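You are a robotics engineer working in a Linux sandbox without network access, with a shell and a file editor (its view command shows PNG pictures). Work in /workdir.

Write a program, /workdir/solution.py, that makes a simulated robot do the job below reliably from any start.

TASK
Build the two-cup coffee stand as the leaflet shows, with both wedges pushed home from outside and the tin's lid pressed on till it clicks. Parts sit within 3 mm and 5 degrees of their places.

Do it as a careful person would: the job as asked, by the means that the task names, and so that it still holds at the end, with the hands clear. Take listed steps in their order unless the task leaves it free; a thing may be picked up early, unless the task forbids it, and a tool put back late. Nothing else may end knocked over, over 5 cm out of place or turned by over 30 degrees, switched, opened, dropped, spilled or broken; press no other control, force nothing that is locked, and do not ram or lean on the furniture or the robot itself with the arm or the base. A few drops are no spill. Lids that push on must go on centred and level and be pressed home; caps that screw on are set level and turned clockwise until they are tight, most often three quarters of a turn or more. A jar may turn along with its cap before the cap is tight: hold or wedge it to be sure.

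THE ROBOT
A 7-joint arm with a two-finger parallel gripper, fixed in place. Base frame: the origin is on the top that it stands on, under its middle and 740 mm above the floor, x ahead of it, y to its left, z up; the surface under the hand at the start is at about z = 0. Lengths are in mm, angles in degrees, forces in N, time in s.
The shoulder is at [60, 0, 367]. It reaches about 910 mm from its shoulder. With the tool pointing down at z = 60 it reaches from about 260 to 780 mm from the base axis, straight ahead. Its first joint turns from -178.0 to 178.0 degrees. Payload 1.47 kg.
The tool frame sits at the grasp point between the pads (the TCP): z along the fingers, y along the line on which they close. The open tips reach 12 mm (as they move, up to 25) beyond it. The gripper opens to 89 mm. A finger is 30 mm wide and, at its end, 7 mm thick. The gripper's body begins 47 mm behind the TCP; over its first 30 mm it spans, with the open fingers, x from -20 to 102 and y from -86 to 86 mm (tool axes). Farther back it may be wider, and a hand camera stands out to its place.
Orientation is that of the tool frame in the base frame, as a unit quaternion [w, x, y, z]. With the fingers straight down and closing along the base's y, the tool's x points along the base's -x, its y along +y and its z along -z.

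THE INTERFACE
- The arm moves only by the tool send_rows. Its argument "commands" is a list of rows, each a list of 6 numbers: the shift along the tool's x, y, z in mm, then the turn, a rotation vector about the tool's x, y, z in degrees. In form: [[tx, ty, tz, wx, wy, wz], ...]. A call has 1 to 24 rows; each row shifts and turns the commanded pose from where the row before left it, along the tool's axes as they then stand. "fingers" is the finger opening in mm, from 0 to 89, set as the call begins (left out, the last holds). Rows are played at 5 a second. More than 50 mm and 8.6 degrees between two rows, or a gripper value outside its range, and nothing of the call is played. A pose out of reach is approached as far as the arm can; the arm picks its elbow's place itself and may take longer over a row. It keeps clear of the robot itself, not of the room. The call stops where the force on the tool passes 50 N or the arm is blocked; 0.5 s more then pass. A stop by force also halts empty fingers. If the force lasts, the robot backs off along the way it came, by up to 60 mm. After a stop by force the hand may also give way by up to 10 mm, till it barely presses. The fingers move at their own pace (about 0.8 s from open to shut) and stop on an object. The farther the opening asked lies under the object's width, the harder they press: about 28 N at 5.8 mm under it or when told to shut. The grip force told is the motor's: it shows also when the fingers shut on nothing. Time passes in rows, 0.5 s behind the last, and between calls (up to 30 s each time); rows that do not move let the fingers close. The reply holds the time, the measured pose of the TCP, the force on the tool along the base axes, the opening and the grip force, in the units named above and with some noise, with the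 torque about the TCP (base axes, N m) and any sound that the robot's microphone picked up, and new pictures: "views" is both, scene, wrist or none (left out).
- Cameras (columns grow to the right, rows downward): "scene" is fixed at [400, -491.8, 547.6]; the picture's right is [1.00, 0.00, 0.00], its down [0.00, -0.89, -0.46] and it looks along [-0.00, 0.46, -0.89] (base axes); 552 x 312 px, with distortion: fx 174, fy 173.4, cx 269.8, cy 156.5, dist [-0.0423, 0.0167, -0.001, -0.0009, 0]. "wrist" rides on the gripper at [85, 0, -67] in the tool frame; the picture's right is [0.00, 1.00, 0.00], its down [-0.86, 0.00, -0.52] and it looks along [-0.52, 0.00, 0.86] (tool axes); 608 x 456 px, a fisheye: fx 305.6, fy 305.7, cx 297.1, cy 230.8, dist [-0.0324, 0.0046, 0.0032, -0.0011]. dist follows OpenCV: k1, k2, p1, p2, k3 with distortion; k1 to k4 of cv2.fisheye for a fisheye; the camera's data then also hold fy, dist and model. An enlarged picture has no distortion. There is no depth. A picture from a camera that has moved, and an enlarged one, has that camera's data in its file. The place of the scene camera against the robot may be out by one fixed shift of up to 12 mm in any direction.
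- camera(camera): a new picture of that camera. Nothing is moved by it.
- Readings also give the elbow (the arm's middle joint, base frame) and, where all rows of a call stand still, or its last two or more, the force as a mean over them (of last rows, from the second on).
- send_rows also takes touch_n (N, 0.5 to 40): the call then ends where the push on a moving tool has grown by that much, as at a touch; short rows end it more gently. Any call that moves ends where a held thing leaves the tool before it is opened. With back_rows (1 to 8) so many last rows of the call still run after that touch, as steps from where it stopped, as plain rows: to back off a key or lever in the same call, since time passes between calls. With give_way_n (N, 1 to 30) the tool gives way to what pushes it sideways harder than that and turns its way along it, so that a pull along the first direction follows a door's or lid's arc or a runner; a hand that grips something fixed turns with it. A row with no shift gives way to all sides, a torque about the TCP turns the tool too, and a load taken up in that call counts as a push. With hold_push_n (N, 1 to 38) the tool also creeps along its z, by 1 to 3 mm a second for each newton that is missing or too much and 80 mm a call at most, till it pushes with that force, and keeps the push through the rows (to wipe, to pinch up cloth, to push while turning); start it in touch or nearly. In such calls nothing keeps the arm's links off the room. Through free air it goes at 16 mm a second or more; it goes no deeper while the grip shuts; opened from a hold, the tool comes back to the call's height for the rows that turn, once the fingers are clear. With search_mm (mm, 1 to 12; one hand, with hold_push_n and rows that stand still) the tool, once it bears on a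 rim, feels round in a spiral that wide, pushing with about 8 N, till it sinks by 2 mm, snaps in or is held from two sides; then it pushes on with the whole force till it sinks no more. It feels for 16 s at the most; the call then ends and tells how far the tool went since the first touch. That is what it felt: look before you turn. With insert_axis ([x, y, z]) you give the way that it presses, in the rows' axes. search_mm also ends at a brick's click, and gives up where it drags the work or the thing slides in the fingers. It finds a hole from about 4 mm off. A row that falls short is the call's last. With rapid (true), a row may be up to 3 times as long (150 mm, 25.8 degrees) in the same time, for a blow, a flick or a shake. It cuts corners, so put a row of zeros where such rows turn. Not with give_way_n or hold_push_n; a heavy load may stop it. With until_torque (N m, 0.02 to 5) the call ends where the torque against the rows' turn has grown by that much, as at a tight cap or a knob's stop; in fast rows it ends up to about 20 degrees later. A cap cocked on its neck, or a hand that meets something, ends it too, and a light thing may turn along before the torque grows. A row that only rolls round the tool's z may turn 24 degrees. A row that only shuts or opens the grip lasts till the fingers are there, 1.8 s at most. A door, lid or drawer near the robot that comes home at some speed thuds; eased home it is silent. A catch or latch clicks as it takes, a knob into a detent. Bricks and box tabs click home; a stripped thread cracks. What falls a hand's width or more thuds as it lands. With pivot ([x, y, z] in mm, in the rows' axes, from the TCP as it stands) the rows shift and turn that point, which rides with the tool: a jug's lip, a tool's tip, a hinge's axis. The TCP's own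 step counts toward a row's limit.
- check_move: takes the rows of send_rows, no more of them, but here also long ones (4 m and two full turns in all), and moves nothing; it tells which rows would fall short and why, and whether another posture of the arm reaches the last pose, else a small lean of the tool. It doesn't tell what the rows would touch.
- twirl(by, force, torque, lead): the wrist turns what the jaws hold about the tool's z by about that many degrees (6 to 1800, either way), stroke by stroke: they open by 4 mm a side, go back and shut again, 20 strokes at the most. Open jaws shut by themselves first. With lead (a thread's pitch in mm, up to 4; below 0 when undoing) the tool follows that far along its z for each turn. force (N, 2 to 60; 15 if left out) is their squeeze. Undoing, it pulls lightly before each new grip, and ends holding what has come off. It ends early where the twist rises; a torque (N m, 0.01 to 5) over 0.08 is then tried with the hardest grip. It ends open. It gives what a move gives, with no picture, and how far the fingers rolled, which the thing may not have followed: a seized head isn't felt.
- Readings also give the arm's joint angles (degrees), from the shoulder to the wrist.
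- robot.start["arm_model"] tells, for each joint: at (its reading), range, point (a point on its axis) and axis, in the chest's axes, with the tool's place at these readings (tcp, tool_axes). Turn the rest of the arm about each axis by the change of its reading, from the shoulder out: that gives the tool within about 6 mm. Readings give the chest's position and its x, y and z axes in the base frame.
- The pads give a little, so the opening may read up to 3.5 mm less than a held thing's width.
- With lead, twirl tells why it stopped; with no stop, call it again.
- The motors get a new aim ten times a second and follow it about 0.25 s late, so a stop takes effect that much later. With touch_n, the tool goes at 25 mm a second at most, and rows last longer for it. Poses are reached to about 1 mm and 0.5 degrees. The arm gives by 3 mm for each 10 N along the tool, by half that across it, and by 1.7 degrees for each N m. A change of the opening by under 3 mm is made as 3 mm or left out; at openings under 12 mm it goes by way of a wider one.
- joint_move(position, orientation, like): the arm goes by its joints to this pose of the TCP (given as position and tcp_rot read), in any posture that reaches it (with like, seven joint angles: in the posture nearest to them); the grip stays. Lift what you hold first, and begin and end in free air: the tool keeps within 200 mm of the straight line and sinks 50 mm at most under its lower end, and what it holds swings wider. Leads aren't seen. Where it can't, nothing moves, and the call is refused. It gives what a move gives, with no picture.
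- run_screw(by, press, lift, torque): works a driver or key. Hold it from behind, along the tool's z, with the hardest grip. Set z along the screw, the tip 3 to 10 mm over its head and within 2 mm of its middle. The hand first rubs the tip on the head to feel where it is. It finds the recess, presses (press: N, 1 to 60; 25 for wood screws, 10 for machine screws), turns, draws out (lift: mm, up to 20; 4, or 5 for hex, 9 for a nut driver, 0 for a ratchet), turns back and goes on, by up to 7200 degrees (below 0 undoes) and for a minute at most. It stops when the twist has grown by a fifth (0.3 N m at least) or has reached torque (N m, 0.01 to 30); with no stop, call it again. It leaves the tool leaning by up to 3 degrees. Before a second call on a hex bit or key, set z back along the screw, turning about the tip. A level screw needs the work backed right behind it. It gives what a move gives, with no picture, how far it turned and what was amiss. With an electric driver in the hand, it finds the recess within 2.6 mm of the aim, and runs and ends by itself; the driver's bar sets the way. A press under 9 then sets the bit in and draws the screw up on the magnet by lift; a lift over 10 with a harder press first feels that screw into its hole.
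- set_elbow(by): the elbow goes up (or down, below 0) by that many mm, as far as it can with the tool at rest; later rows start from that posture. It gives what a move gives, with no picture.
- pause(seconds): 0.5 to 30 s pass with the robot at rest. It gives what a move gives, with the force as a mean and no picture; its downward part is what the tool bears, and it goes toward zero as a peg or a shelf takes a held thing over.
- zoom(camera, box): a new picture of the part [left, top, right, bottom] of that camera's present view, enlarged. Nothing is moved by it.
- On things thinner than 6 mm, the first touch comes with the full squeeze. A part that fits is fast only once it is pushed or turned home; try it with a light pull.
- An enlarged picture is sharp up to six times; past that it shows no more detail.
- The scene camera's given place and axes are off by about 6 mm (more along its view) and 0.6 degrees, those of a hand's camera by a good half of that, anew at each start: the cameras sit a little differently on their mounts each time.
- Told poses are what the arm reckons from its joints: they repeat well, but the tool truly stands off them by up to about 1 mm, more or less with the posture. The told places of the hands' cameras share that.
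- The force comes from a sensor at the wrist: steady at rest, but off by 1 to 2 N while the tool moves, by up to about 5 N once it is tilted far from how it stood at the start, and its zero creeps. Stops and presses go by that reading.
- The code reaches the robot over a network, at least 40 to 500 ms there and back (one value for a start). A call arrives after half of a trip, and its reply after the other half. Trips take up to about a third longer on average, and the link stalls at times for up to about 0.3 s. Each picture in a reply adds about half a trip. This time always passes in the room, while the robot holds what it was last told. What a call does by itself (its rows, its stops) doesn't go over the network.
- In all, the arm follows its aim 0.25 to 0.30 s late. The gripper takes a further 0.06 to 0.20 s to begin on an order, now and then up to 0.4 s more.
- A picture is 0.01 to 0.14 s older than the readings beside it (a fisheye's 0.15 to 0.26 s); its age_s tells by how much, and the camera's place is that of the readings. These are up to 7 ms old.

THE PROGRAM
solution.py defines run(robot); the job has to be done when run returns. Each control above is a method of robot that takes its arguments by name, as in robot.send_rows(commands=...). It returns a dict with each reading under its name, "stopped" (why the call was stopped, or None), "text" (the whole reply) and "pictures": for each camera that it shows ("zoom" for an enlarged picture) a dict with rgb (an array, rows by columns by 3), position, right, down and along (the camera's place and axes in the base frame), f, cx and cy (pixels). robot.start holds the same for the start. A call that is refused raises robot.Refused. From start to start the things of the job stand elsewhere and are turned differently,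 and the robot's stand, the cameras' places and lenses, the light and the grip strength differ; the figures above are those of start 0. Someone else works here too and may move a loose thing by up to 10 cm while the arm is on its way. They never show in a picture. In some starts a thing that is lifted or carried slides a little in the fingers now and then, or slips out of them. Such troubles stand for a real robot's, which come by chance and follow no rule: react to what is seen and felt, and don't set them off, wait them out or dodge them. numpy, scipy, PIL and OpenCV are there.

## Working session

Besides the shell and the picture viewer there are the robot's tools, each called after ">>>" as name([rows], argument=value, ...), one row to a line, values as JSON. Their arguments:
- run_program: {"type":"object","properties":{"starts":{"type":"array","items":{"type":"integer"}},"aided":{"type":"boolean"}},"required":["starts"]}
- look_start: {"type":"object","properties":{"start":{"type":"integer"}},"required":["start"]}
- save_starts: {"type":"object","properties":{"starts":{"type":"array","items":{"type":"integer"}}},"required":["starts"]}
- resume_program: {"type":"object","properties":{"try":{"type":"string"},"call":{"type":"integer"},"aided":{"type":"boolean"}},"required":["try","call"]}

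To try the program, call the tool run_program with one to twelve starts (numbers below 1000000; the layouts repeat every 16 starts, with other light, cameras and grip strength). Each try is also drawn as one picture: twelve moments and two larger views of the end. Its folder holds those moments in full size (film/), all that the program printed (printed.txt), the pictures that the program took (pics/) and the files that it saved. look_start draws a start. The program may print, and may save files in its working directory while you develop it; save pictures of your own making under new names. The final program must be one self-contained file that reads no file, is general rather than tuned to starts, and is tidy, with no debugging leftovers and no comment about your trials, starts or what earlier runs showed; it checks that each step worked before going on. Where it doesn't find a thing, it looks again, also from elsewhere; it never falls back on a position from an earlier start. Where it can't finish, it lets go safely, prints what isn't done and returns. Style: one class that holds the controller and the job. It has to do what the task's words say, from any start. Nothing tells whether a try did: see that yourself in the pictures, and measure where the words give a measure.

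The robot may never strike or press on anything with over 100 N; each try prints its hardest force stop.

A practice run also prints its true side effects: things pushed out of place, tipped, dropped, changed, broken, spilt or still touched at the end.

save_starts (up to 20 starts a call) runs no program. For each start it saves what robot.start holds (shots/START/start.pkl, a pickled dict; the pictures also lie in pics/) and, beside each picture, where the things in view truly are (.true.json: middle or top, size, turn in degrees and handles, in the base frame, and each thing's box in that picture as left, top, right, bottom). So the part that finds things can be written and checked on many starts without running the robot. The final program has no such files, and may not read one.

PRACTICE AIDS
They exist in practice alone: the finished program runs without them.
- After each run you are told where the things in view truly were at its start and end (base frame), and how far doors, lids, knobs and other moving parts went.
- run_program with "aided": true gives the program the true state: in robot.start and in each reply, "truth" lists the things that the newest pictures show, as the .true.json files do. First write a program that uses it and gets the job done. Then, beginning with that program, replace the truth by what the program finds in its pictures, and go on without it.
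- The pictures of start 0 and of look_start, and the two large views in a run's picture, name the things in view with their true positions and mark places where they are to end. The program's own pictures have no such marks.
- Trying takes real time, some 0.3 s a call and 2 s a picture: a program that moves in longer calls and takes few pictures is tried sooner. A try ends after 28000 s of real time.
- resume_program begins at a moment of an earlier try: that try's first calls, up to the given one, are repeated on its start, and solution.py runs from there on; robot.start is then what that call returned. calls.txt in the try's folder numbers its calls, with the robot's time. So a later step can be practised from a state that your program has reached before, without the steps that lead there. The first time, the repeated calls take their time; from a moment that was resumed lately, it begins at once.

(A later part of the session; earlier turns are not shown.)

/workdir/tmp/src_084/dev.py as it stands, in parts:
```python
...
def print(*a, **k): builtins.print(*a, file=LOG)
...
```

>>> run_program(starts=[109,110,111,112,113,114,115,116,117,118,119,120])

```text
start 109: the program ran to its end; ended at 1334 s after 816 calls; force stops 0; side effects: none; picture: runs/087_start109/film.png
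truly, at the start (base frame, mm): drip dish middle [320.0, -499.0, 8.0], turned -95.0 degrees; enamel cup middle [223.0, -474.0, 29.0], turned -101.0 degrees; stand upright middle [440.0, 195.0, 116.0], turned -90.0 degrees; locking wedge middle [177.0, -135.0, 12.0], turned -83.0 degrees; brass collar middle [109.0, -639.0, 11.0], turned -112.0 degrees; flannel coffee sock middle [433.0, -542.0, 72.0], turned -90.0 degrees; drip dish middle [290.0, -591.0, 8.0], turned -95.0 degrees; enamel cup middle [108.0, -494.0, 29.0], turned -117.0 degrees; stand upright middle [440.0, 130.0, 116.0], turned -90.0 degrees; locking wedge middle [146.0, -215.0, 12.0], turned 93.0 degrees; brass collar middle [204.0, -707.0, 11.0], turned -73.0 degrees; flannel coffee sock middle [433.0, -628.0, 72.0], turned -90.0 degrees; name rail middle [375.0, 95.0, 36.0], turned -90.0 degrees; stand top board middle [216.0, 112.0, 7.0], turned -98.0 degrees; painted crest middle [445.0, 55.0, 42.0], turned -90.0 degrees; wooden coffee scoop middle [448.0, -17.0, 62.0], turned -90.0 degrees
truly, at the end (base frame, mm): stand upright middle [337.0, -115.0, 120.0], turned -90.0 degrees; locking wedge middle [328.0, -314.0, 215.0], turned 90.0 degrees; brass collar middle [298.0, -170.0, 200.0], turned 35.0 degrees; flannel coffee sock middle [271.0, -171.0, 173.0], turned -90.0 degrees; drip dish middle [297.0, -260.0, 32.0], turned -95.0 degrees; enamel cup middle [285.0, -261.0, 57.0], turned -90.0 degrees; stand upright middle [337.0, -315.0, 120.0], turned -90.0 degrees; locking wedge middle [328.0, -116.0, 215.0], turned -90.0 degrees; brass collar middle [297.0, -261.0, 200.0], turned -43.0 degrees; flannel coffee sock middle [271.0, -260.0, 173.0], turned -90.0 degrees; name rail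 middle [353.0, -215.0, 164.0], turned -90.0 degrees; stand top board middle [313.0, -215.0, 195.0], turned -90.0 degrees; painted crest middle [351.0, -216.0, 220.0], turned -90.0 degrees; wooden coffee scoop middle [358.0, -376.0, 66.0], turned -90.0 degrees; small coffee tin middle [291.0, -376.0, 51.0], turned -127.0 degrees; coffee tin lid middle [291.0, -376.0, 90.0], turned -67.0 degrees

start 110: the program ran to its end; ended at 1601 s after 839 calls; force stops 1, the hardest at 50 N; side effects: none; picture: runs/087_start110/film.png
truly, at the start (base frame, mm): drip dish middle [206.0, -501.0, 8.0], turned -121.0 degrees; enamel cup middle [88.0, -468.0, 29.0], turned -108.0 degrees; stand upright middle [440.0, 195.0, 116.0], turned -90.0 degrees; locking wedge middle [157.0, -159.0, 12.0], turned -91.0 degrees; brass collar middle [188.0, -711.0, 11.0], turned -89.0 degrees; flannel coffee sock middle [433.0, -542.0, 72.0], turned -90.0 degrees; drip dish middle [312.0, -501.0, 8.0], turned -80.0 degrees; enamel cup middle [144.0, -608.0, 29.0], turned -91.0 degrees; stand upright middle [440.0, 130.0, 116.0], turned -90.0 degrees; locking wedge middle [199.0, -165.0, 12.0], turned 60.0 degrees; brass collar middle [337.0, -733.0, 11.0], turned -82.0 degrees; flannel coffee sock middle [433.0, -628.0, 72.0], turned -90.0 degrees; name rail middle [375.0, 95.0, 36.0], turned -90.0 degrees; stand top board middle [221.0, 117.0, 7.0], turned -79.0 degrees; painted crest middle [445.0, 55.0, 42.0], turned -90.0 degrees; wooden coffee scoop middle [448.0, -17.0, 62.0], turned -90.0 degrees
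truly, at the end (base frame, mm): drip dish middle [298.0, -260.0, 32.0], turned -117.0 degrees; stand upright middle [337.0, -115.0, 120.0], turned -90.0 degrees; locking wedge middle [328.0, -116.0, 215.0], turned -90.0 degrees; brass collar middle [298.0, -170.0, 200.0], turned 60.0 degrees; flannel coffee sock middle [271.0, -170.0, 173.0], turned -90.0 degrees; enamel cup middle [286.0, -260.0, 57.0], turned -91.0 degrees; stand upright middle [337.0, -315.0, 120.0], turned -90.0 degrees; locking wedge middle [328.0, -314.0, 215.0], turned 90.0 degrees; brass collar middle [297.0, -260.0, 200.0], turned -52.0 degrees; flannel coffee sock middle [271.0, -260.0, 173.0], turned -90.0 degrees; name rail middle [353.0, -215.0, 164.0], turned -90.0 degrees; stand top board middle [313.0, -215.0, 195.0], turned -90.0 degrees; painted crest middle [351.0, -215.0, 220.0], turned -90.0 degrees; wooden coffee scoop middle [358.0, -376.0, 66.0], turned -90.0 degrees; small coffee tin middle [291.0, -377.0, 51.0], turned -78.0 degrees; coffee tin lid middle [291.0, -377.0, 90.0], turned -3.0 degrees

start 111: the program ran to its end; ended at 1294 s after 842 calls; force stops 0; side effects: none; picture: runs/087_start111/film.png
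truly, at the start (base frame, mm): drip dish middle [321.0, -486.0, 8.0], turned -90.0 degrees; enamel cup middle [79.0, -367.0, 29.0], turned -65.0 degrees; stand upright middle [440.0, 195.0, 116.0], turned -90.0 degrees; locking wedge middle [173.0, -106.0, 12.0], turned -83.0 degrees; brass collar middle [187.0, -724.0, 11.0], turned -121.0 degrees; flannel coffee sock middle [433.0, -542.0, 72.0], turned -90.0 degrees; drip dish middle [322.0, -579.0, 8.0], turned -86.0 degrees; enamel cup middle [94.0, -577.0, 29.0], turned -83.0 degrees; stand upright middle [440.0, 130.0, 116.0], turned -90.0 degrees; locking wedge middle [177.0, -214.0, 12.0], turned 86.0 degrees; brass collar middle [216.0, -617.0, 11.0], turned -63.0 degrees; flannel coffee sock middle [433.0, -628.0, 72.0], turned -90.0 degrees; name rail middle [375.0, 95.0, 36.0], turned -90.0 degrees; stand top board middle [207.0, 125.0, 7.0], turned -88.0 degrees; painted crest middle [445.0, 55.0, 42.0], turned -90.0 degrees; wooden coffee scoop middle [448.0, -17.0, 62.0], turned -90.0 degrees
truly, at the end (base frame, mm): drip dish middle [298.0, -170.0, 32.0], turned -62.0 degrees; enamel cup middle [289.0, -169.0, 57.0], turned -91.0 degrees; stand upright middle [337.0, -115.0, 120.0], turned -90.0 degrees; locking wedge middle [328.0, -314.0, 215.0], turned 90.0 degrees; brass collar middle [296.0, -260.0, 200.0], turned -60.0 degrees; flannel coffee sock middle [270.0, -170.0, 173.0], turned -90.0 degrees; drip dish middle [297.0, -260.0, 32.0], turned -90.0 degrees; enamel cup middle [286.0, -259.0, 57.0], turned -90.0 degrees; stand upright middle [337.0, -315.0, 120.0], turned -90.0 degrees; locking wedge middle [328.0, -115.0, 215.0], turned -90.0 degrees; brass collar middle [297.0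, -170.0, 200.0], turned -63.0 degrees; flannel coffee sock middle [270.0, -261.0, 173.0], turned -90.0 degrees; name rail middle [354.0, -215.0, 164.0], turned -90.0 degrees; stand top board middle [312.0, -215.0, 195.0], turned -90.0 degrees; painted crest middle [351.0, -215.0, 220.0], turned -90.0 degrees; wooden coffee scoop middle [358.0, -376.0, 66.0], turned -90.0 degrees
Trying again, since the crest slipped out of the fingers.

start 112: the program ran to its end; ended at 1531 s after 919 calls; force stops 0; side effects: none; picture: runs/087_start112/film.png
truly, at the start (base frame, mm): drip dish middle [319.0, -499.0, 8.0], turned -92.0 degrees; enamel cup middle [89.0, -437.0, 29.0], turned -98.0 degrees; stand upright middle [440.0, 195.0, 116.0], turned -90.0 degrees; locking wedge middle [166.0, -117.0, 12.0], turned -71.0 degrees; brass collar middle [174.0, -677.0, 11.0], turned -53.0 degrees; flannel coffee sock middle [433.0, -542.0, 72.0], turned -90.0 degrees; drip dish middle [320.0, -595.0, 8.0], turned -90.0 degrees; enamel cup middle [221.0, -531.0, 29.0], turned -107.0 degrees; stand upright middle [440.0, 130.0, 116.0], turned -90.0 degrees; locking wedge middle [204.0, -253.0, 12.0], turned 97.0 degrees; brass collar middle [359.0, -718.0, 11.0], turned -63.0 degrees; flannel coffee sock middle [433.0, -628.0, 72.0], turned -90.0 degrees; name rail middle [375.0, 95.0, 36.0], turned -90.0 degrees; stand top board middle [226.0, 75.0, 7.0], turned -103.0 degrees; painted crest middle [445.0, 55.0, 42.0], turned -90.0 degrees; wooden coffee scoop middle [448.0, -17.0, 62.0], turned -90.0 degrees
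truly, at the end (base frame, mm): enamel cup middle [286.0, -169.0, 57.0], turned -90.0 degrees; stand upright middle [337.0, -115.0, 120.0], turned -90.0 degrees; locking wedge middle [328.0, -116.0, 215.0], turned -90.0 degrees; brass collar middle [297.0, -171.0, 200.0], turned -54.0 degrees; flannel coffee sock middle [271.0, -171.0, 173.0], turned -90.0 degrees; drip dish middle [297.0, -261.0, 32.0], turned -31.0 degrees; enamel cup middle [286.0, -260.0, 57.0], turned -89.0 degrees; stand upright middle [337.0, -315.0, 120.0], turned -90.0 degrees; locking wedge middle [328.0, -314.0, 215.0], turned 90.0 degrees; brass collar middle [298.0, -260.0, 200.0], turned -6.0 degrees; flannel coffee sock middle [272.0, -260.0, 173.0], turned -90.0 degrees; name rail middle [353.0, -215.0, 164.0], turned -90.0 degrees; stand top board middle [313.0, -215.0, 195.0], turned -90.0 degrees; painted crest middle [351.0, -215.0, 220.0], turned -90.0 degrees; wooden coffee scoop middle [358.0, -376.0, 66.0], turned -90.0 degrees; small coffee tin middle [291.0, -377.0, 51.0], turned 104.0 degrees
Trying again, since the tin slipped out of the fingers.
Trying again, since the board slipped out of the fingers.

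start 113: the program ran to its end; ended at 1541 s after 837 calls; force stops 0; side effects: none; picture: runs/087_start113/film.png
truly, at the start (base frame, mm): drip dish middle [321.0, -502.0, 8.0], turned -84.0 degrees; enamel cup middle [95.0, -457.0, 29.0], turned -95.0 degrees; stand upright middle [440.0, 195.0, 116.0], turned -90.0 degrees; locking wedge middle [150.0, -154.0, 12.0], turned -82.0 degrees; brass collar middle [113.0, -679.0, 11.0], turned -62.0 degrees; flannel coffee sock middle [433.0, -542.0, 72.0], turned -90.0 degrees; drip dish middle [324.0, -641.0, 8.0], turned -82.0 degrees; enamel cup middle [222.0, -508.0, 29.0], turned -97.0 degrees; stand upright middle [440.0, 130.0, 116.0], turned -90.0 degrees; locking wedge middle [196.0, -317.0, 12.0], turned 74.0 degrees; brass collar middle [225.0, -610.0, 11.0], turned -79.0 degrees; flannel coffee sock middle [433.0, -628.0, 72.0], turned -90.0 degrees; name rail middle [375.0, 95.0, 36.0], turned -90.0 degrees; stand top board middle [200.0, 83.0, 7.0], turned -81.0 degrees; painted crest middle [445.0, 55.0, 42.0], turned -90.0 degrees; wooden coffee scoop middle [448.0, -17.0, 62.0], turned -90.0 degrees
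truly, at the end (base frame, mm): stand upright middle [337.0, -115.0, 120.0], turned -90.0 degrees; locking wedge middle [328.0, -115.0, 215.0], turned -90.0 degrees; brass collar middle [297.0, -260.0, 200.0], turned -60.0 degrees; flannel coffee sock middle [271.0, -171.0, 173.0], turned -90.0 degrees; drip dish middle [297.0, -261.0, 32.0], turned -45.0 degrees; enamel cup middle [285.0, -260.0, 57.0], turned -90.0 degrees; stand upright middle [337.0, -315.0, 120.0], turned -91.0 degrees; locking wedge middle [328.0, -314.0, 215.0], turned 89.0 degrees; brass collar middle [298.0, -171.0, 200.0], turned -81.0 degrees; flannel coffee sock middle [269.0, -260.0, 173.0], turned -91.0 degrees; name rail middle [354.0, -215.0, 164.0], turned -90.0 degrees; stand top board middle [312.0, -215.0, 195.0], turned -90.0 degrees; painted crest middle [351.0, -215.0, 220.0], turned -90.0 degrees; wooden coffee scoop middle [358.0, -376.0, 66.0], turned -90.0 degrees; small coffee tin middle [291.0, -377.0, 51.0], turned -94.0 degrees; coffee tin lid middle [291.0, -377.0, 90.0], turned -60.0 degrees

start 114: the program ran to its end; ended at 1291 s after 836 calls; force stops 0; side effects: none; picture: runs/087_start114/film.png
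truly, at the start (base frame, mm): drip dish middle [293.0, -504.0, 8.0], turned -81.0 degrees; enamel cup middle [82.0, -439.0, 29.0], turned -86.0 degrees; stand upright middle [440.0, 195.0, 116.0], turned -90.0 degrees; locking wedge middle [88.0, -182.0, 12.0], turned -57.0 degrees; brass collar middle [157.0, -723.0, 11.0], turned -81.0 degrees; flannel coffee sock middle [433.0, -542.0, 72.0], turned -90.0 degrees; drip dish middle [300.0, -629.0, 8.0], turned -81.0 degrees; enamel cup middle [141.0, -593.0, 29.0], turned -113.0 degrees; stand upright middle [440.0, 130.0, 116.0], turned -90.0 degrees; locking wedge middle [200.0, -306.0, 12.0], turned 86.0 degrees; brass collar middle [270.0, -722.0, 11.0], turned -87.0 degrees; flannel coffee sock middle [433.0, -628.0, 72.0], turned -90.0 degrees; name rail middle [375.0, 95.0, 36.0], turned -90.0 degrees; stand top board middle [206.0, 70.0, 7.0], turned -92.0 degrees; painted crest middle [445.0, 55.0, 42.0], turned -90.0 degrees; wooden coffee scoop middle [448.0, -17.0, 62.0], turned -90.0 degrees
truly, at the end (base frame, mm): stand upright middle [337.0, -115.0, 120.0], turned -90.0 degrees; locking wedge middle [328.0, -314.0, 215.0], turned 90.0 degrees; brass collar middle [297.0, -260.0, 200.0], turned 8.0 degrees; flannel coffee sock middle [269.0, -170.0, 173.0], turned -89.0 degrees; drip dish middle [297.0, -260.0, 32.0], turned -81.0 degrees; enamel cup middle [285.0, -259.0, 57.0], turned -90.0 degrees; stand upright middle [337.0, -315.0, 120.0], turned -90.0 degrees; locking wedge middle [328.0, -116.0, 215.0], turned -90.0 degrees; brass collar middle [297.0, -170.0, 200.0], turned -30.0 degrees; flannel coffee sock middle [271.0, -261.0, 173.0], turned -90.0 degrees; name rail middle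 [354.0, -215.0, 164.0], turned -90.0 degrees; stand top board middle [312.0, -215.0, 195.0], turned -90.0 degrees; painted crest middle [351.0, -215.0, 220.0], turned -90.0 degrees; wooden coffee scoop middle [357.0, -376.0, 66.0], turned -90.0 degrees; small coffee tin middle [291.0, -377.0, 51.0], turned -89.0 degrees; coffee tin lid middle [291.0, -377.0, 90.0], turned -49.0 degrees

start 115: the program ran to its end; ended at 1242 s after 841 calls; force stops 0; side effects: none; picture: runs/087_start115/film.png
truly, at the start (base frame, mm): drip dish middle [300.0, -479.0, 8.0], turned -98.0 degrees; enamel cup middle [88.0, -462.0, 29.0], turned -67.0 degrees; stand upright middle [440.0, 195.0, 116.0], turned -90.0 degrees; locking wedge middle [123.0, -173.0, 12.0], turned -68.0 degrees; brass collar middle [233.0, -695.0, 11.0], turned -86.0 degrees; flannel coffee sock middle [433.0, -542.0, 72.0], turned -90.0 degrees; drip dish middle [251.0, -589.0, 8.0], turned -106.0 degrees; enamel cup middle [121.0, -567.0, 29.0], turned -98.0 degrees; stand upright middle [440.0, 130.0, 116.0], turned -90.0 degrees; locking wedge middle [186.0, -195.0, 12.0], turned 61.0 degrees; brass collar middle [375.0, -719.0, 11.0], turned -104.0 degrees; flannel coffee sock middle [433.0, -628.0, 72.0], turned -90.0 degrees; name rail middle [375.0, 95.0, 36.0], turned -90.0 degrees; stand top board middle [234.0, 112.0, 7.0], turned -105.0 degrees; painted crest middle [445.0, 55.0, 42.0], turned -90.0 degrees; wooden coffee scoop middle [448.0, -17.0, 62.0], turned -90.0 degrees
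truly, at the end (base frame, mm): stand upright middle [337.0, -115.0, 120.0], turned -90.0 degrees; locking wedge middle [328.0, -115.0, 215.0], turned -90.0 degrees; brass collar middle [297.0, -170.0, 200.0], turned 62.0 degrees; flannel coffee sock middle [270.0, -170.0, 173.0], turned -90.0 degrees; drip dish middle [298.0, -260.0, 32.0], turned -105.0 degrees; enamel cup middle [286.0, -260.0, 57.0], turned -90.0 degrees; stand upright middle [337.0, -315.0, 120.0], turned -90.0 degrees; locking wedge middle [328.0, -314.0, 215.0], turned 90.0 degrees; brass collar middle [297.0, -260.0, 200.0], turned 15.0 degrees; flannel coffee sock middle [271.0, -261.0, 173.0], turned -90.0 degrees; name rail middle [353.0, -215.0, 164.0], turned -90.0 degrees; stand top board middle [312.0, -215.0, 195.0], turned -90.0 degrees; painted crest middle [351.0, -215.0, 220.0], turned -90.0 degrees; wooden coffee scoop middle [358.0, -376.0, 66.0], turned -90.0 degrees; small coffee tin middle [291.0, -377.0, 51.0], turned -94.0 degrees; coffee tin lid middle [291.0, -377.0, 90.0], turned -53.0 degrees

start 116: the program ran to its end; ended at 1560 s after 869 calls; force stops 0; side effects: none; picture: runs/087_start116/film.png
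truly, at the start (base frame, mm): drip dish middle [292.0, -509.0, 8.0], turned -89.0 degrees; enamel cup middle [161.0, -476.0, 29.0], turned -110.0 degrees; stand upright middle [440.0, 195.0, 116.0], turned -90.0 degrees; locking wedge middle [131.0, -173.0, 12.0], turned -73.0 degrees; brass collar middle [214.0, -725.0, 11.0], turned -113.0 degrees; flannel coffee sock middle [433.0, -542.0, 72.0], turned -90.0 degrees; drip dish middle [307.0, -600.0, 8.0], turned -97.0 degrees; enamel cup middle [180.0, -594.0, 29.0], turned -81.0 degrees; stand upright middle [440.0, 130.0, 116.0], turned -90.0 degrees; locking wedge middle [183.0, -182.0, 12.0], turned 108.0 degrees; brass collar middle [312.0, -721.0, 11.0], turned -102.0 degrees; flannel coffee sock middle [433.0, -628.0, 72.0], turned -90.0 degrees; name rail middle [375.0, 95.0, 36.0], turned -90.0 degrees; stand top board middle [241.0, 97.0, 7.0], turned -86.0 degrees; painted crest middle [445.0, 55.0, 42.0], turned -90.0 degrees; wooden coffee scoop middle [448.0, -17.0, 62.0], turned -90.0 degrees
truly, at the end (base frame, mm): stand upright middle [337.0, -115.0, 120.0], turned -90.0 degrees; locking wedge middle [328.0, -116.0, 215.0], turned -90.0 degrees; brass collar middle [297.0, -261.0, 200.0], turned -84.0 degrees; flannel coffee sock middle [269.0, -172.0, 173.0], turned -90.0 degrees; stand upright middle [337.0, -315.0, 120.0], turned -90.0 degrees; locking wedge middle [328.0, -315.0, 215.0], turned 90.0 degrees; brass collar middle [297.0, -171.0, 200.0], turned -75.0 degrees; flannel coffee sock middle [270.0, -262.0, 173.0], turned -90.0 degrees; stand top board middle [312.0, -216.0, 195.0], turned -90.0 degrees; painted crest middle [351.0, -216.0, 220.0], turned -90.0 degrees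; wooden coffee scoop middle [357.0, -376.0, 66.0], turned -90.0 degrees; small coffee tin middle [291.0, -377.0, 51.0], turned -92.0 degrees; coffee tin lid middle [291.0, -377.0, 90.0], turned -146.0 degrees; coffee stand base middle [315.0, -250.0, 14.0], turned -90.0 degrees

start 117: the program ran to its end; ended at 1354 s after 936 calls; force stops 0; side effects: none; picture: runs/087_start117/film.png
truly, at the start (base frame, mm): drip dish middle [314.0, -381.0, 8.0], turned -102.0 degrees; enamel cup middle [172.0, -382.0, 29.0], turned -75.0 degrees; stand upright middle [440.0, 295.0, 116.0], turned -90.0 degrees; locking wedge middle [181.0, -31.0, 12.0], turned -86.0 degrees; brass collar middle [229.0, -626.0, 11.0], turned -103.0 degrees; flannel coffee sock middle [433.0, -442.0, 72.0], turned -90.0 degrees; drip dish middle [279.0, -478.0, 8.0], turned -88.0 degrees; enamel cup middle [129.0, -475.0, 29.0], turned -102.0 degrees; stand upright middle [440.0, 230.0, 116.0], turned -90.0 degrees; locking wedge middle [219.0, -174.0, 12.0], turned 89.0 degrees; brass collar middle [330.0, -613.0, 11.0], turned -111.0 degrees; flannel coffee sock middle [433.0, -528.0, 72.0], turned -90.0 degrees; name rail middle [375.0, 195.0, 36.0], turned -90.0 degrees; stand top board middle [217.0, 198.0, 7.0], turned -115.0 degrees; painted crest middle [445.0, 155.0, 42.0], turned -90.0 degrees; wooden coffee scoop middle [448.0, 83.0, 62.0], turned -90.0 degrees
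truly, at the end (base frame, mm): drip dish middle [297.0, -70.0, 32.0], turned -101.0 degrees; enamel cup middle [285.0, -69.0, 57.0], turned -90.0 degrees; stand upright middle [337.0, -15.0, 120.0], turned -90.0 degrees; locking wedge middle [328.0, -214.0, 215.0], turned 90.0 degrees; brass collar middle [298.0, -160.0, 200.0], turned -45.0 degrees; flannel coffee sock middle [272.0, -69.0, 173.0], turned -90.0 degrees; drip dish middle [297.0, -161.0, 32.0], turned -59.0 degrees; enamel cup middle [286.0, -160.0, 57.0], turned -90.0 degrees; stand upright middle [337.0, -215.0, 120.0], turned -90.0 degrees; locking wedge middle [328.0, -16.0, 215.0], turned -89.0 degrees; brass collar middle [298.0, -70.0, 200.0], turned -61.0 degrees; flannel coffee sock middle [272.0, -160.0, 173.0], turned -90.0 degrees; name rail middle [353.0, -115.0, 164.0], turned -90.0 degrees; stand top board middle [313.0, -115.0, 195.0], turned -90.0 degrees; painted crest middle [352.0, -115.0, 220.0], turned -90.0 degrees; wooden coffee scoop middle [357.0, -276.0, 66.0], turned -90.0 degrees
Trying again, since the upright does not go in.
Trying again, since the board slipped out of the fingers.

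start 118: the program ran to its end; ended at 1714 s after 1026 calls; force stops 0; side effects: none; picture: runs/087_start118/film.png
truly, at the start (base frame, mm): drip dish middle [288.0, -476.0, 8.0], turned -95.0 degrees; enamel cup middle [179.0, -472.0, 29.0], turned -117.0 degrees; stand upright middle [440.0, 195.0, 116.0], turned -90.0 degrees; locking wedge middle [212.0, -118.0, 12.0], turned -92.0 degrees; brass collar middle [221.0, -719.0, 11.0], turned -117.0 degrees; flannel coffee sock middle [434.0, -542.0, 72.0], turned -90.0 degrees; drip dish middle [266.0, -607.0, 8.0], turned -76.0 degrees; enamel cup middle [163.0, -602.0, 29.0], turned -73.0 degrees; stand upright middle [440.0, 130.0, 116.0], turned -90.0 degrees; locking wedge middle [136.0, -248.0, 12.0], turned 98.0 degrees; brass collar middle [312.0, -712.0, 11.0], turned -81.0 degrees; flannel coffee sock middle [434.0, -628.0, 72.0], turned -90.0 degrees; name rail middle [375.0, 95.0, 36.0], turned -90.0 degrees; stand top board middle [217.0, 67.0, 7.0], turned -84.0 degrees; painted crest middle [445.0, 55.0, 42.0], turned -90.0 degrees; wooden coffee scoop middle [448.0, -17.0, 62.0], turned -90.0 degrees
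truly, at the end (base frame, mm): drip dish middle [297.0, -171.0, 32.0], turned -102.0 degrees; enamel cup middle [285.0, -170.0, 57.0], turned -90.0 degrees; stand upright middle [337.0, -115.0, 120.0], turned -90.0 degrees; locking wedge middle [328.0, -115.0, 215.0], turned -90.0 degrees; brass collar middle [297.0, -260.0, 200.0], turned -90.0 degrees; flannel coffee sock middle [271.0, -171.0, 173.0], turned -90.0 degrees; drip dish middle [297.0, -260.0, 32.0], turned -72.0 degrees; enamel cup middle [285.0, -260.0, 57.0], turned -90.0 degrees; stand upright middle [337.0, -315.0, 120.0], turned -90.0 degrees; locking wedge middle [328.0, -314.0, 215.0], turned 90.0 degrees; brass collar middle [297.0, -170.0, 200.0], turned -25.0 degrees; flannel coffee sock middle [270.0, -261.0, 173.0], turned -90.0 degrees; name rail middle [353.0, -215.0, 164.0], turned -90.0 degrees; stand top board middle [312.0, -215.0, 195.0], turned -90.0 degrees; painted crest middle [351.0, -215.0, 220.0], turned -90.0 degrees; wooden coffee scoop middle [358.0, -376.0, 66.0], turned -90.0 degrees
Trying again, since the upright does not go in.
Trying again, since the wedge slipped out of the fingers.
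Trying again, since the collar slipped out of the fingers.

start 119: the program ran to its end; ended at 1191 s after 810 calls; force stops 0; side effects: none; picture: runs/087_start119/film.png
truly, at the start (base frame, mm): drip dish middle [317.0, -505.0, 8.0], turned -87.0 degrees; enamel cup middle [171.0, -470.0, 29.0], turned -78.0 degrees; stand upright middle [440.0, 195.0, 116.0], turned -90.0 degrees; locking wedge middle [158.0, -212.0, 12.0], turned -89.0 degrees; brass collar middle [226.0, -627.0, 11.0], turned -115.0 degrees; flannel coffee sock middle [433.0, -542.0, 72.0], turned -90.0 degrees; drip dish middle [322.0, -629.0, 8.0], turned -82.0 degrees; enamel cup middle [122.0, -613.0, 29.0], turned -84.0 degrees; stand upright middle [440.0, 130.0, 116.0], turned -90.0 degrees; locking wedge middle [188.0, -171.0, 12.0], turned 90.0 degrees; brass collar middle [309.0, -738.0, 11.0], turned -63.0 degrees; flannel coffee sock middle [433.0, -628.0, 72.0], turned -90.0 degrees; name rail middle [375.0, 95.0, 36.0], turned -90.0 degrees; stand top board middle [220.0, 80.0, 7.0], turned -107.0 degrees; painted crest middle [445.0, 55.0, 42.0], turned -90.0 degrees; wooden coffee scoop middle [448.0, -17.0, 62.0], turned -90.0 degrees
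truly, at the end (base frame, mm): stand upright middle [337.0, -115.0, 120.0], turned -90.0 degrees; locking wedge middle [328.0, -314.0, 215.0], turned 90.0 degrees; brass collar middle [297.0, -170.0, 200.0], turned 0.0 degrees; flannel coffee sock middle [270.0, -171.0, 173.0], turned -90.0 degrees; drip dish middle [298.0, -261.0, 32.0], turned -52.0 degrees; enamel cup middle [285.0, -260.0, 57.0], turned -90.0 degrees; stand upright middle [337.0, -315.0, 120.0], turned -90.0 degrees; locking wedge middle [329.0, -115.0, 215.0], turned -90.0 degrees; brass collar middle [297.0, -260.0, 200.0], turned 55.0 degrees; flannel coffee sock middle [270.0, -260.0, 173.0], turned -90.0 degrees; name rail middle [353.0, -215.0, 164.0], turned -90.0 degrees; stand top board middle [313.0, -215.0, 195.0], turned -90.0 degrees; painted crest middle [351.0, -215.0, 220.0], turned -90.0 degrees; wooden coffee scoop middle [357.0, -377.0, 66.0], turned -90.0 degrees; small coffee tin middle [291.0, -377.0, 51.0], turned -65.0 degrees; coffee tin lid middle [291.0, -377.0, 90.0], turned -71.0 degrees

start 120: the program ran to its end; ended at 1439 s after 925 calls; force stops 0; side effects: none; picture: runs/087_start120/film.png
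truly, at the start (base frame, mm): drip dish middle [292.0, -500.0, 8.0], turned -86.0 degrees; enamel cup middle [141.0, -500.0, 29.0], turned -102.0 degrees; stand upright middle [440.0, 195.0, 116.0], turned -90.0 degrees; locking wedge middle [189.0, -60.0, 12.0], turned -67.0 degrees; brass collar middle [203.0, -713.0, 11.0], turned -114.0 degrees; flannel coffee sock middle [434.0, -542.0, 72.0], turned -90.0 degrees; drip dish middle [317.0, -592.0, 8.0], turned -86.0 degrees; enamel cup middle [127.0, -603.0, 29.0], turned -98.0 degrees; stand upright middle [440.0, 130.0, 116.0], turned -90.0 degrees; locking wedge middle [192.0, -181.0, 12.0], turned 76.0 degrees; brass collar middle [323.0, -685.0, 11.0], turned -112.0 degrees; flannel coffee sock middle [434.0, -628.0, 72.0], turned -90.0 degrees; name rail middle [375.0, 95.0, 36.0], turned -90.0 degrees; stand top board middle [255.0, 139.0, 7.0], turned -100.0 degrees; painted crest middle [445.0, 55.0, 42.0], turned -90.0 degrees; wooden coffee scoop middle [448.0, -17.0, 62.0], turned -90.0 degrees
truly, at the end (base frame, mm): stand upright middle [337.0, -115.0, 120.0], turned -90.0 degrees; locking wedge middle [328.0, -116.0, 215.0], turned -90.0 degrees; brass collar middle [297.0, -260.0, 200.0], turned 141.0 degrees; flannel coffee sock middle [271.0, -170.0, 173.0], turned -90.0 degrees; drip dish middle [298.0, -260.0, 32.0], turned -86.0 degrees; enamel cup middle [286.0, -260.0, 57.0], turned -90.0 degrees; stand upright middle [337.0, -315.0, 120.0], turned -90.0 degrees; locking wedge middle [328.0, -314.0, 215.0], turned 90.0 degrees; brass collar middle [298.0, -170.0, 200.0], turned -139.0 degrees; flannel coffee sock middle [271.0, -261.0, 173.0], turned -90.0 degrees; name rail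 middle [353.0, -215.0, 164.0], turned -90.0 degrees; stand top board middle [312.0, -215.0, 195.0], turned -90.0 degrees; painted crest middle [351.0, -216.0, 220.0], turned -90.0 degrees; wooden coffee scoop middle [357.0, -376.0, 66.0], turned -90.0 degrees; small coffee tin middle [292.0, -377.0, 51.0], turned -73.0 degrees; coffee tin lid middle [292.0, -377.0, 90.0], turned -1.0 degrees
Trying again, since the collar slipped out of the fingers.
Trying again, since the collar slipped out of the fingers.
Trying again, since the collar slipped out of the fingers.
```

```bash
cd /workdir && cp solution.py tmp/solution_087.py && cp -r src tmp/src_087; ls runs/087_start110 | head; head -5 runs/087_start110/calls.txt; grep -n -i -E "force|stop" runs/087_start110/calls.txt | head -20; cat tmp/fin.py; cat runs/087_start111/printed.txt
```

```text
calls.txt
film
film.png
pics
printed.txt
solution.py
1 1.2 s send_rows
2 2.8 s send_rows
3 6.8 s joint_move
4 8.3 s send_rows
5 8.7 s camera
import cv2,glob,sys
sys.path.insert(0,'/workdir')
from tools import montage
run=sys.argv[1]; spans=eval(sys.argv[2])
L=[l.split() for l in open(f'runs/{run}/calls.txt')]
L=[l for l in L if l[3] in ('zoom','camera')]
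F=sorted([f for f in glob.glob(f'runs/{run}/pics/*.png') if '/000_' not in f],key=lambda f:int(f.split('/')[-1].split('_')[0]))
print(len(L),len(F))
ims=[]
for l,f in zip(L,F):
    if any(a<float(l[1])<b for a,b in spans):
        im=cv2.resize(cv2.imread(f),(500,500)); im=(255*(im/255.)**0.7).astype('uint8'); cv2.putText(im,f'{l[0]} {l[1]} {f.split("/")[-1][:4]}',(5,30),0,1,(0,255,255),2); ims.append(im[...,::-1])
montage(ims,int(sys.argv[3]),'tmp/a.png',float(sys.argv[4]))
Trying again, since the crest slipped out of the fingers.
```

View /workdir/runs/087_start111/film.png

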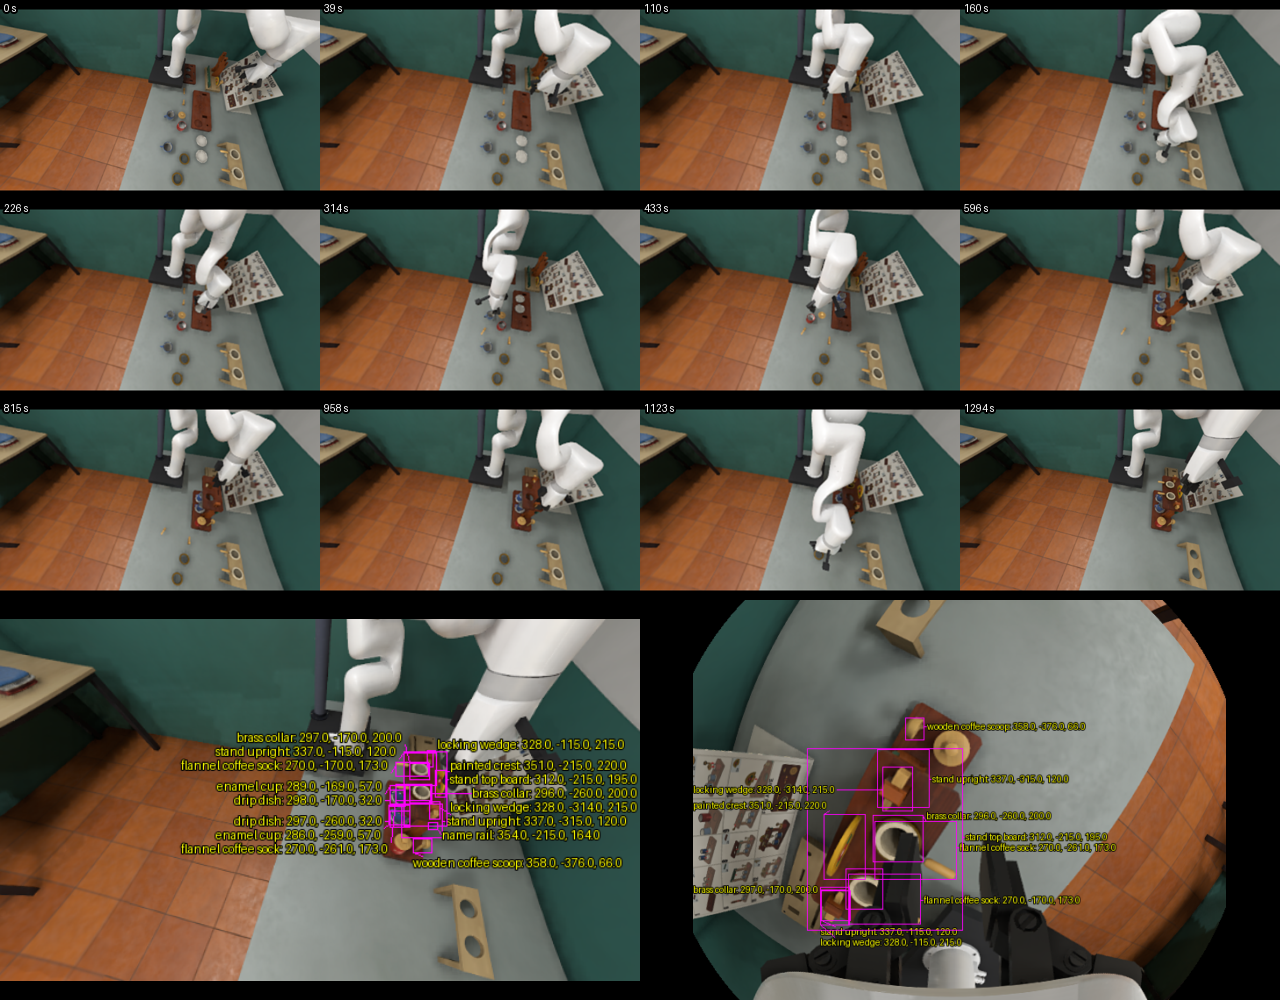

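```bash
cd /workdir && python tmp/fin.py 087_start111 "[(330,480),(780,880)]" 8 0.42
```

```text
169 169
```

View /workdir/tmp/a.png

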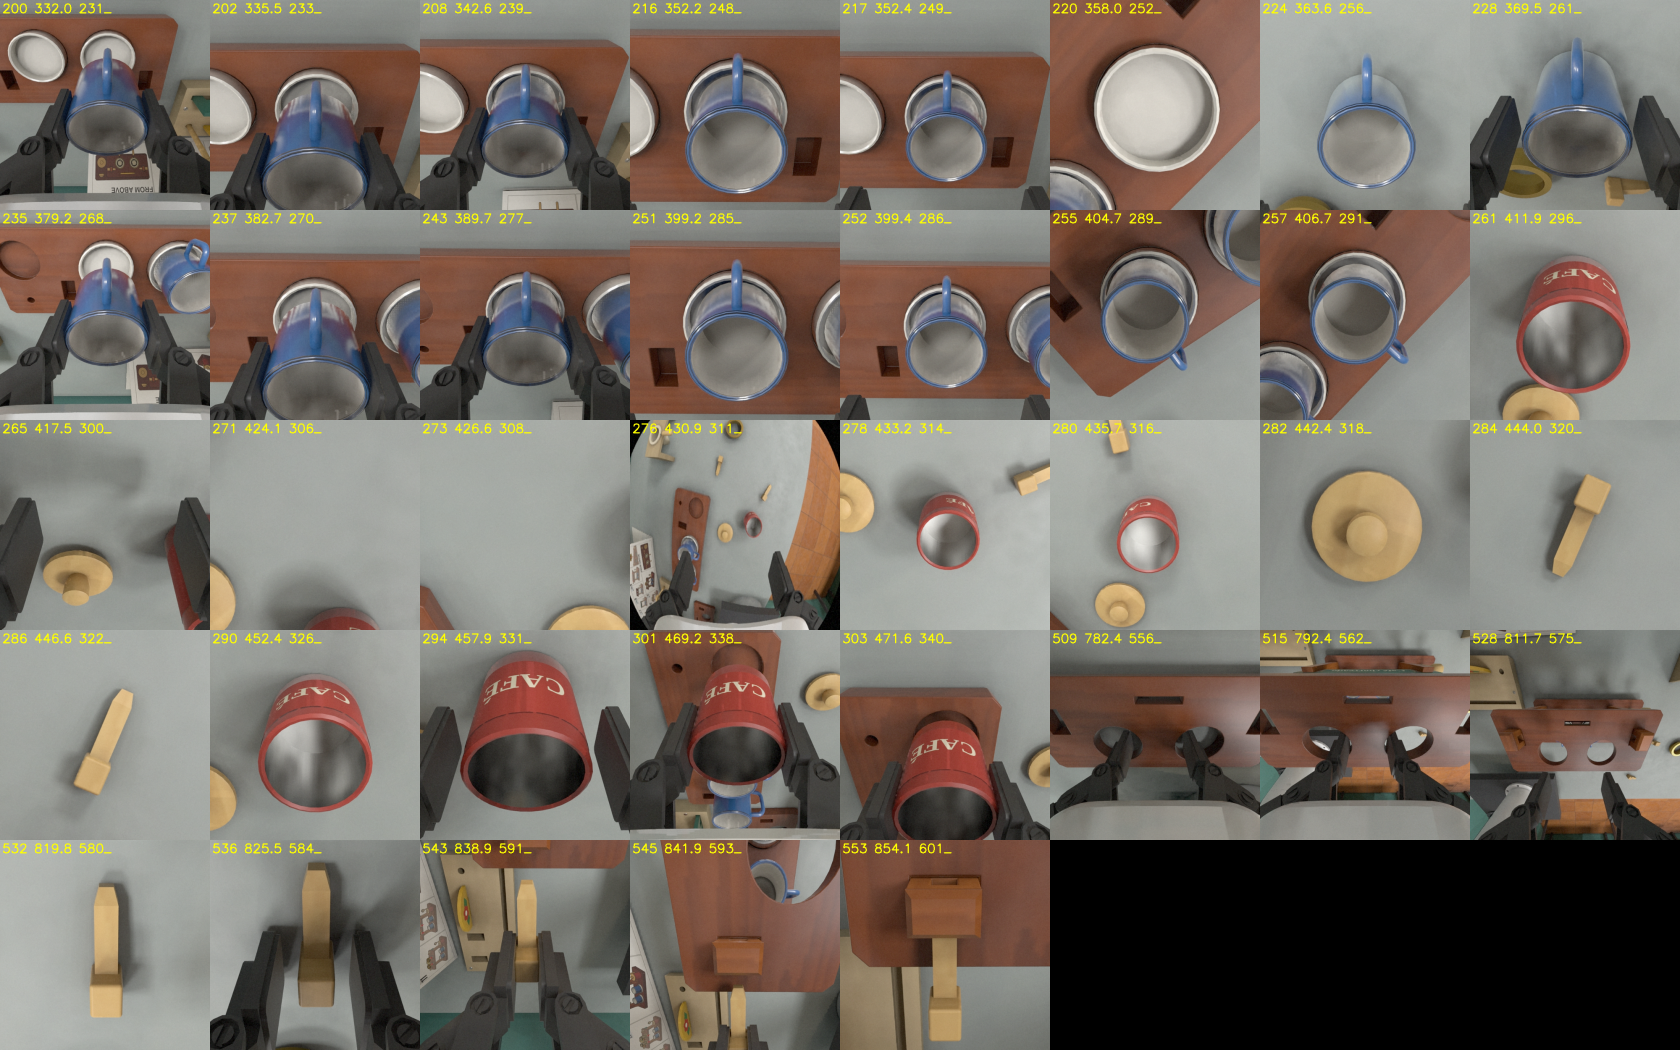

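```bash
cd /workdir && sed -n 196,221p runs/087_start111/calls.txt | tr '\n' ';'; cat > solution.py <<'E'
def run(robot):
    def show(tag, r):
        print(tag, r.get("position"), r.get("gripper_width"), [(t["name"][-4:], t["centre"], t["tilt"], t["yaw"]) for t in r.get("truth", []) if t["name"].split()[-1] in ("cup", "dish") and t["centre"][1] > -200])
    show("start", robot.start)
    show("wrist", robot.camera(camera="wrist"))
E
```

```text
196 327.0 s send_rows;197 328.3 s send_rows;198 330.6 s joint_move;199 331.9 s send_rows;200 332.0 s zoom;201 335.4 s send_rows;202 335.5 s zoom;203 336.8 s send_rows;204 337.9 s send_rows;205 339.0 s send_rows;206 340.1 s send_rows;207 342.5 s send_rows;208 342.6 s zoom;209 344.0 s send_rows;210 345.2 s send_rows;211 347.1 s send_rows;212 348.1 s send_rows;213 349.6 s send_rows;214 350.8 s send_rows;215 352.1 s send_rows;216 352.2 s zoom;217 352.4 s zoom;218 354.2 s send_rows;219 357.9 s joint_move;220 358.0 s zoom;221 359.6 s send_rows;
```

>>> resume_program(try="087_start111", call=217, aided=true)

```text
start 111: the program ran to its end; ended at 353 s after 1 calls; force stops 0; side effects: none; picture: runs/088_start111/film.png
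truly, at the start (base frame, mm): drip dish middle [321.0, -486.0, 8.0], turned -90.0 degrees; enamel cup middle [79.0, -367.0, 29.0], turned -65.0 degrees; stand upright middle [440.0, 195.0, 116.0], turned -90.0 degrees; locking wedge middle [173.0, -106.0, 12.0], turned -83.0 degrees; brass collar middle [187.0, -724.0, 11.0], turned -121.0 degrees; flannel coffee sock middle [433.0, -542.0, 72.0], turned -90.0 degrees; drip dish middle [322.0, -579.0, 8.0], turned -86.0 degrees; enamel cup middle [94.0, -577.0, 29.0], turned -83.0 degrees; stand upright middle [440.0, 130.0, 116.0], turned -90.0 degrees; locking wedge middle [177.0, -214.0, 12.0], turned 86.0 degrees; brass collar middle [216.0, -617.0, 11.0], turned -63.0 degrees; flannel coffee sock middle [433.0, -628.0, 72.0], turned -90.0 degrees; name rail middle [375.0, 95.0, 36.0], turned -90.0 degrees; stand top board middle [207.0, 125.0, 7.0], turned -88.0 degrees; painted crest middle [445.0, 55.0, 42.0], turned -90.0 degrees; wooden coffee scoop middle [448.0, -17.0, 62.0], turned -90.0 degrees
truly, at the end (base frame, mm): drip dish middle [298.0, -170.0, 32.0], turned -62.0 degrees; enamel cup middle [289.0, -169.0, 57.0], turned -91.0 degrees; stand upright middle [440.0, 195.0, 116.0], turned -90.0 degrees; locking wedge middle [60.0, -480.0, 12.0], turned -114.0 degrees; brass collar middle [187.0, -724.0, 11.0], turned -121.0 degrees; flannel coffee sock middle [433.0, -542.0, 72.0], turned -90.0 degrees; drip dish middle [297.0, -260.0, 32.0], turned -90.0 degrees; enamel cup middle [94.0, -577.0, 29.0], turned -83.0 degrees; stand upright middle [440.0, 130.0, 116.0], turned -90.0 degrees; locking wedge middle [240.0, -500.0, 12.0], turned 86.0 degrees; brass collar middle [216.0, -617.0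, 11.0], turned -63.0 degrees; flannel coffee sock middle [433.0, -628.0, 72.0], turned -90.0 degrees; name rail middle [375.0, 95.0, 36.0], turned -90.0 degrees; stand top board middle [207.0, 125.0, 7.0], turned -88.0 degrees; painted crest middle [445.0, 55.0, 42.0], turned -90.0 degrees; wooden coffee scoop middle [448.0, -17.0, 62.0], turned -90.0 degrees
start [298.7, -169.0, 160.6] 71.8 [('dish', [298.0, -170.0, 32.0], 0, -62.0), (' cup', [289.0, -169.0, 57.0], 0, -91.0)]
wrist None None [('dish', [298.0, -170.0, 32.0], 0, -62.0), (' cup', [289.0, -169.0, 57.0], 0, -91.0)]
```

```bash
cd /workdir && ./mk.sh 'STOP=6;SAVE=1'; sed -n 146,203p src/d_job.py; sed -n 325,356p src/c_class.py; grep -n "def cup_shape" -A10 src/a_geometry.py
```

```text
    def pick(self, part):
        """Takes a part and lifts it clear."""
        refused, just_found = set(), False
        for _ in range(8):
            grip, planned = self.choose_grip(part, self.others(part), refused), part.T
            if grip is None:
                self.make_room(part)
                continue
            self.fingers(grip.opening)
            self.travel(self.hover(part.T @ grip.T))
            reach = 25 if part.kind == "board" else 8
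            view = self.close_up(part, reach + 6)
            if not (self.measure(part, view, reach, TURNS.get(part.kind, (0,))) or just_found):
                self.find_again(part, apply(part.T, part.shape.middle))
                just_found = apart(part.shape, part.T, planned) < 4
                continue
            if tilt_of(part.T) > 45:
                part.T = settled(part.kind, part.T, [view])
            if apart(part.shape, part.T, planned) > 6 or tilt_of(inv(planned) @ part.T) > 90:
                continue
            hover, T = self.aim, part.T @ grip.T
            if not self.feasible(rows_along(hover, T @ pose(z=-25), 20) + rows_along(T @ pose(z=-25), T, 13)):
                refused.add(grip.number)
                continue
            there = self.move(T @ pose(z=-25), touch=4) and self.move(T, touch=4)
            if there and self.grasp(part, grip, just_found):
                if not grip.drags:
                    self.lift(part)
                return
            self.fingers(grip.opening)
            self.move(T @ pose(z=min(-25, (inv(T) @ self.aim)[2, 3])))
            self.move(hover)
            self.look_round(part)
            just_found = apart(part.shape, part.T, planned) < 4
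            if just_found and not there:
                refused.add(grip.number)
        raise RuntimeError(f"the {part.kind} could not be taken")

    def make_room(self, part):
        """Sets aside the nearest of the loose parts that leave the hand no room to take a part."""
        others = sorted(self.others(part), key=lambda other: norm((other.T - part.T)[:3, 3]))
        loose = [other for other in others if other.kind in LOOSE[1:] and other.place is None][:3]
        if self.choose_grip(part, [other for other in others if not any(other is one for one in loose)]):
            for other in loose:
                if self.choose_grip(other, self.others(other)):
                    self.persist(other, self.set_aside)
                    return
        raise RuntimeError(f"the hand has no room to take the {part.kind}")

    def look_round(self, part):
        """Measures a part and its loose neighbours anew."""
        near = apply(part.T, part.shape.middle)
        self.find_again(part, near)
        for other in self.others(part):
            middle = apply(other.T, other.shape.middle)
            if other.kind in LOOSE and other.seat is None and norm(middle - near) < 160 and not self.confirm(other):
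                self.find_again(other, middle)

    def calibrate(self):
        """Finds how the camera truly sits on the hand, from views of the fingers and of the base all round."""
        base, views, finger_views = self.base, [], []
        offset = base.T[:3, 3] - SHOULDER
        bearing = np.degrees(np.arctan2(offset[1], offset[0]))
        for side, lean, distance in ((-125, -20, 330), (-50, 0, 350), (15, 20, 380), (115, -15, 340)):
            goal = self.within_reach(self.viewpoint(base.T[:3, 3], bearing + 180 + side, lean, distance))
            if goal is None:
                continue
            self.travel(goal)
            self.fingers(89)
            views += [self.snap(apply(base.T, [0, y, 0]), 112) for y in (-80, 80)]
            finger_views.append(self.snap())
        self.mount = twist(np.mean([untwist(inv(view.tool) @ view.told) for view in finger_views]
                                   + [untwist(self.mount)], axis=0))
        for view in finger_views:
            view.tool = view.told @ inv(self.mount)
        best = Record(share=0, T=base.T, error=np.zeros(6))
        for start in (pose(), pose(), pose(4, 4), pose(-4, -4), pose(4, -4), pose(-4, 4)):
            T, share = self.fit(base, best.T @ start, views, best.T, (20, 20, 0.2, 0, 0, 5),
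                                (5, 5, 4, 3, 3, 2, 2, 1.5, 1, 1, 0.7, 0.5, 0.4, 0.3, 0.3), finger_views)
            if share > best.share + 0.01:
                best = Record(share=share, T=pose(*T[:2, 3], BASE_TOP, yaw_of(T)), error=self.camera_error)
            if best.share > 0.7 and start[0, 3]:
                break
        self.last_fit = best
        self.calibrated = best.share > 0.45
        base.T, self.camera_error = best.T, best.error * self.calibrated
        return self.calibrated

    # ------------------------------------------------------------ finding

261:def cup_shape():
262-    section = ring(2.9, 0, sides=12)
263-    handle = [apply(pose(-27 - 19 * np.sin(a), 0, 33 + 17 * np.cos(a), pitch=90 - np.degrees(a)), section)
264-              for a in np.linspace(0.1, np.pi - 0.1, 13)]
265-    return solid([lathe((27.5, 0), (28, 58)), np.vstack(handle)], [ring(24.9, 58)])
266-
267-
268-def sock_shape():
269-    handle = np.vstack([ring(r, x, 9, 0, 16) for r, x in ((4, -40), (6, -43), (6, -77), (4, -80))])[:, [2, 1, 0]]
270-    bag = lathe((21.6, 0), (18.7, -30), (16, -55), (11.3, -77), (4.4, -91), sides=24)
271-    return solid([lathe((27, 0), (27, 3.4), (24.8, 4.5)), handle, bag], [ring(19.4, 4.5)])
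```

>>> run_program(starts=[111], aided=true)

```text
start 111: the program ran to its end; ended at 476 s after 293 calls; force stops 0; side effects: none; picture: runs/089_start111/film.png
truly, at the start (base frame, mm): drip dish middle [321.0, -486.0, 8.0], turned -90.0 degrees; enamel cup middle [79.0, -367.0, 29.0], turned -65.0 degrees; stand upright middle [440.0, 195.0, 116.0], turned -90.0 degrees; locking wedge middle [173.0, -106.0, 12.0], turned -83.0 degrees; brass collar middle [187.0, -724.0, 11.0], turned -121.0 degrees; flannel coffee sock middle [433.0, -542.0, 72.0], turned -90.0 degrees; drip dish middle [322.0, -579.0, 8.0], turned -86.0 degrees; enamel cup middle [94.0, -577.0, 29.0], turned -83.0 degrees; stand upright middle [440.0, 130.0, 116.0], turned -90.0 degrees; locking wedge middle [177.0, -214.0, 12.0], turned 86.0 degrees; brass collar middle [216.0, -617.0, 11.0], turned -63.0 degrees; flannel coffee sock middle [433.0, -628.0, 72.0], turned -90.0 degrees; name rail middle [375.0, 95.0, 36.0], turned -90.0 degrees; stand top board middle [207.0, 125.0, 7.0], turned -88.0 degrees; painted crest middle [445.0, 55.0, 42.0], turned -90.0 degrees; wooden coffee scoop middle [448.0, -17.0, 62.0], turned -90.0 degrees
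truly, at the end (base frame, mm): drip dish middle [297.0, -170.0, 32.0], turned -64.0 degrees; enamel cup middle [286.0, -169.0, 57.0], turned -90.0 degrees; stand upright middle [440.0, 195.0, 116.0], turned -90.0 degrees; locking wedge middle [60.0, -480.0, 12.0], turned -113.0 degrees; brass collar middle [187.0, -724.0, 11.0], turned -121.0 degrees; flannel coffee sock middle [433.0, -542.0, 72.0], turned -90.0 degrees; drip dish middle [296.0, -261.0, 32.0], turned -88.0 degrees; enamel cup middle [285.0, -260.0, 57.0], turned -89.0 degrees; stand upright middle [440.0, 130.0, 116.0], turned -90.0 degrees; locking wedge middle [240.0, -501.0, 12.0], turned 86.0 degrees; brass collar middle [216.0, -617.0, 11.0], turned -63.0 degrees; flannel coffee sock middle [433.0, -628.0, 72.0], turned -90.0 degrees; name rail middle [375.0, 95.0, 36.0], turned -90.0 degrees; stand top board middle [207.0, 125.0, 7.0], turned -88.0 degrees; painted crest middle [445.0, 55.0, 42.0], turned -90.0 degrees; wooden coffee scoop middle [448.0, -17.0, 62.0], turned -90.0 degrees
```

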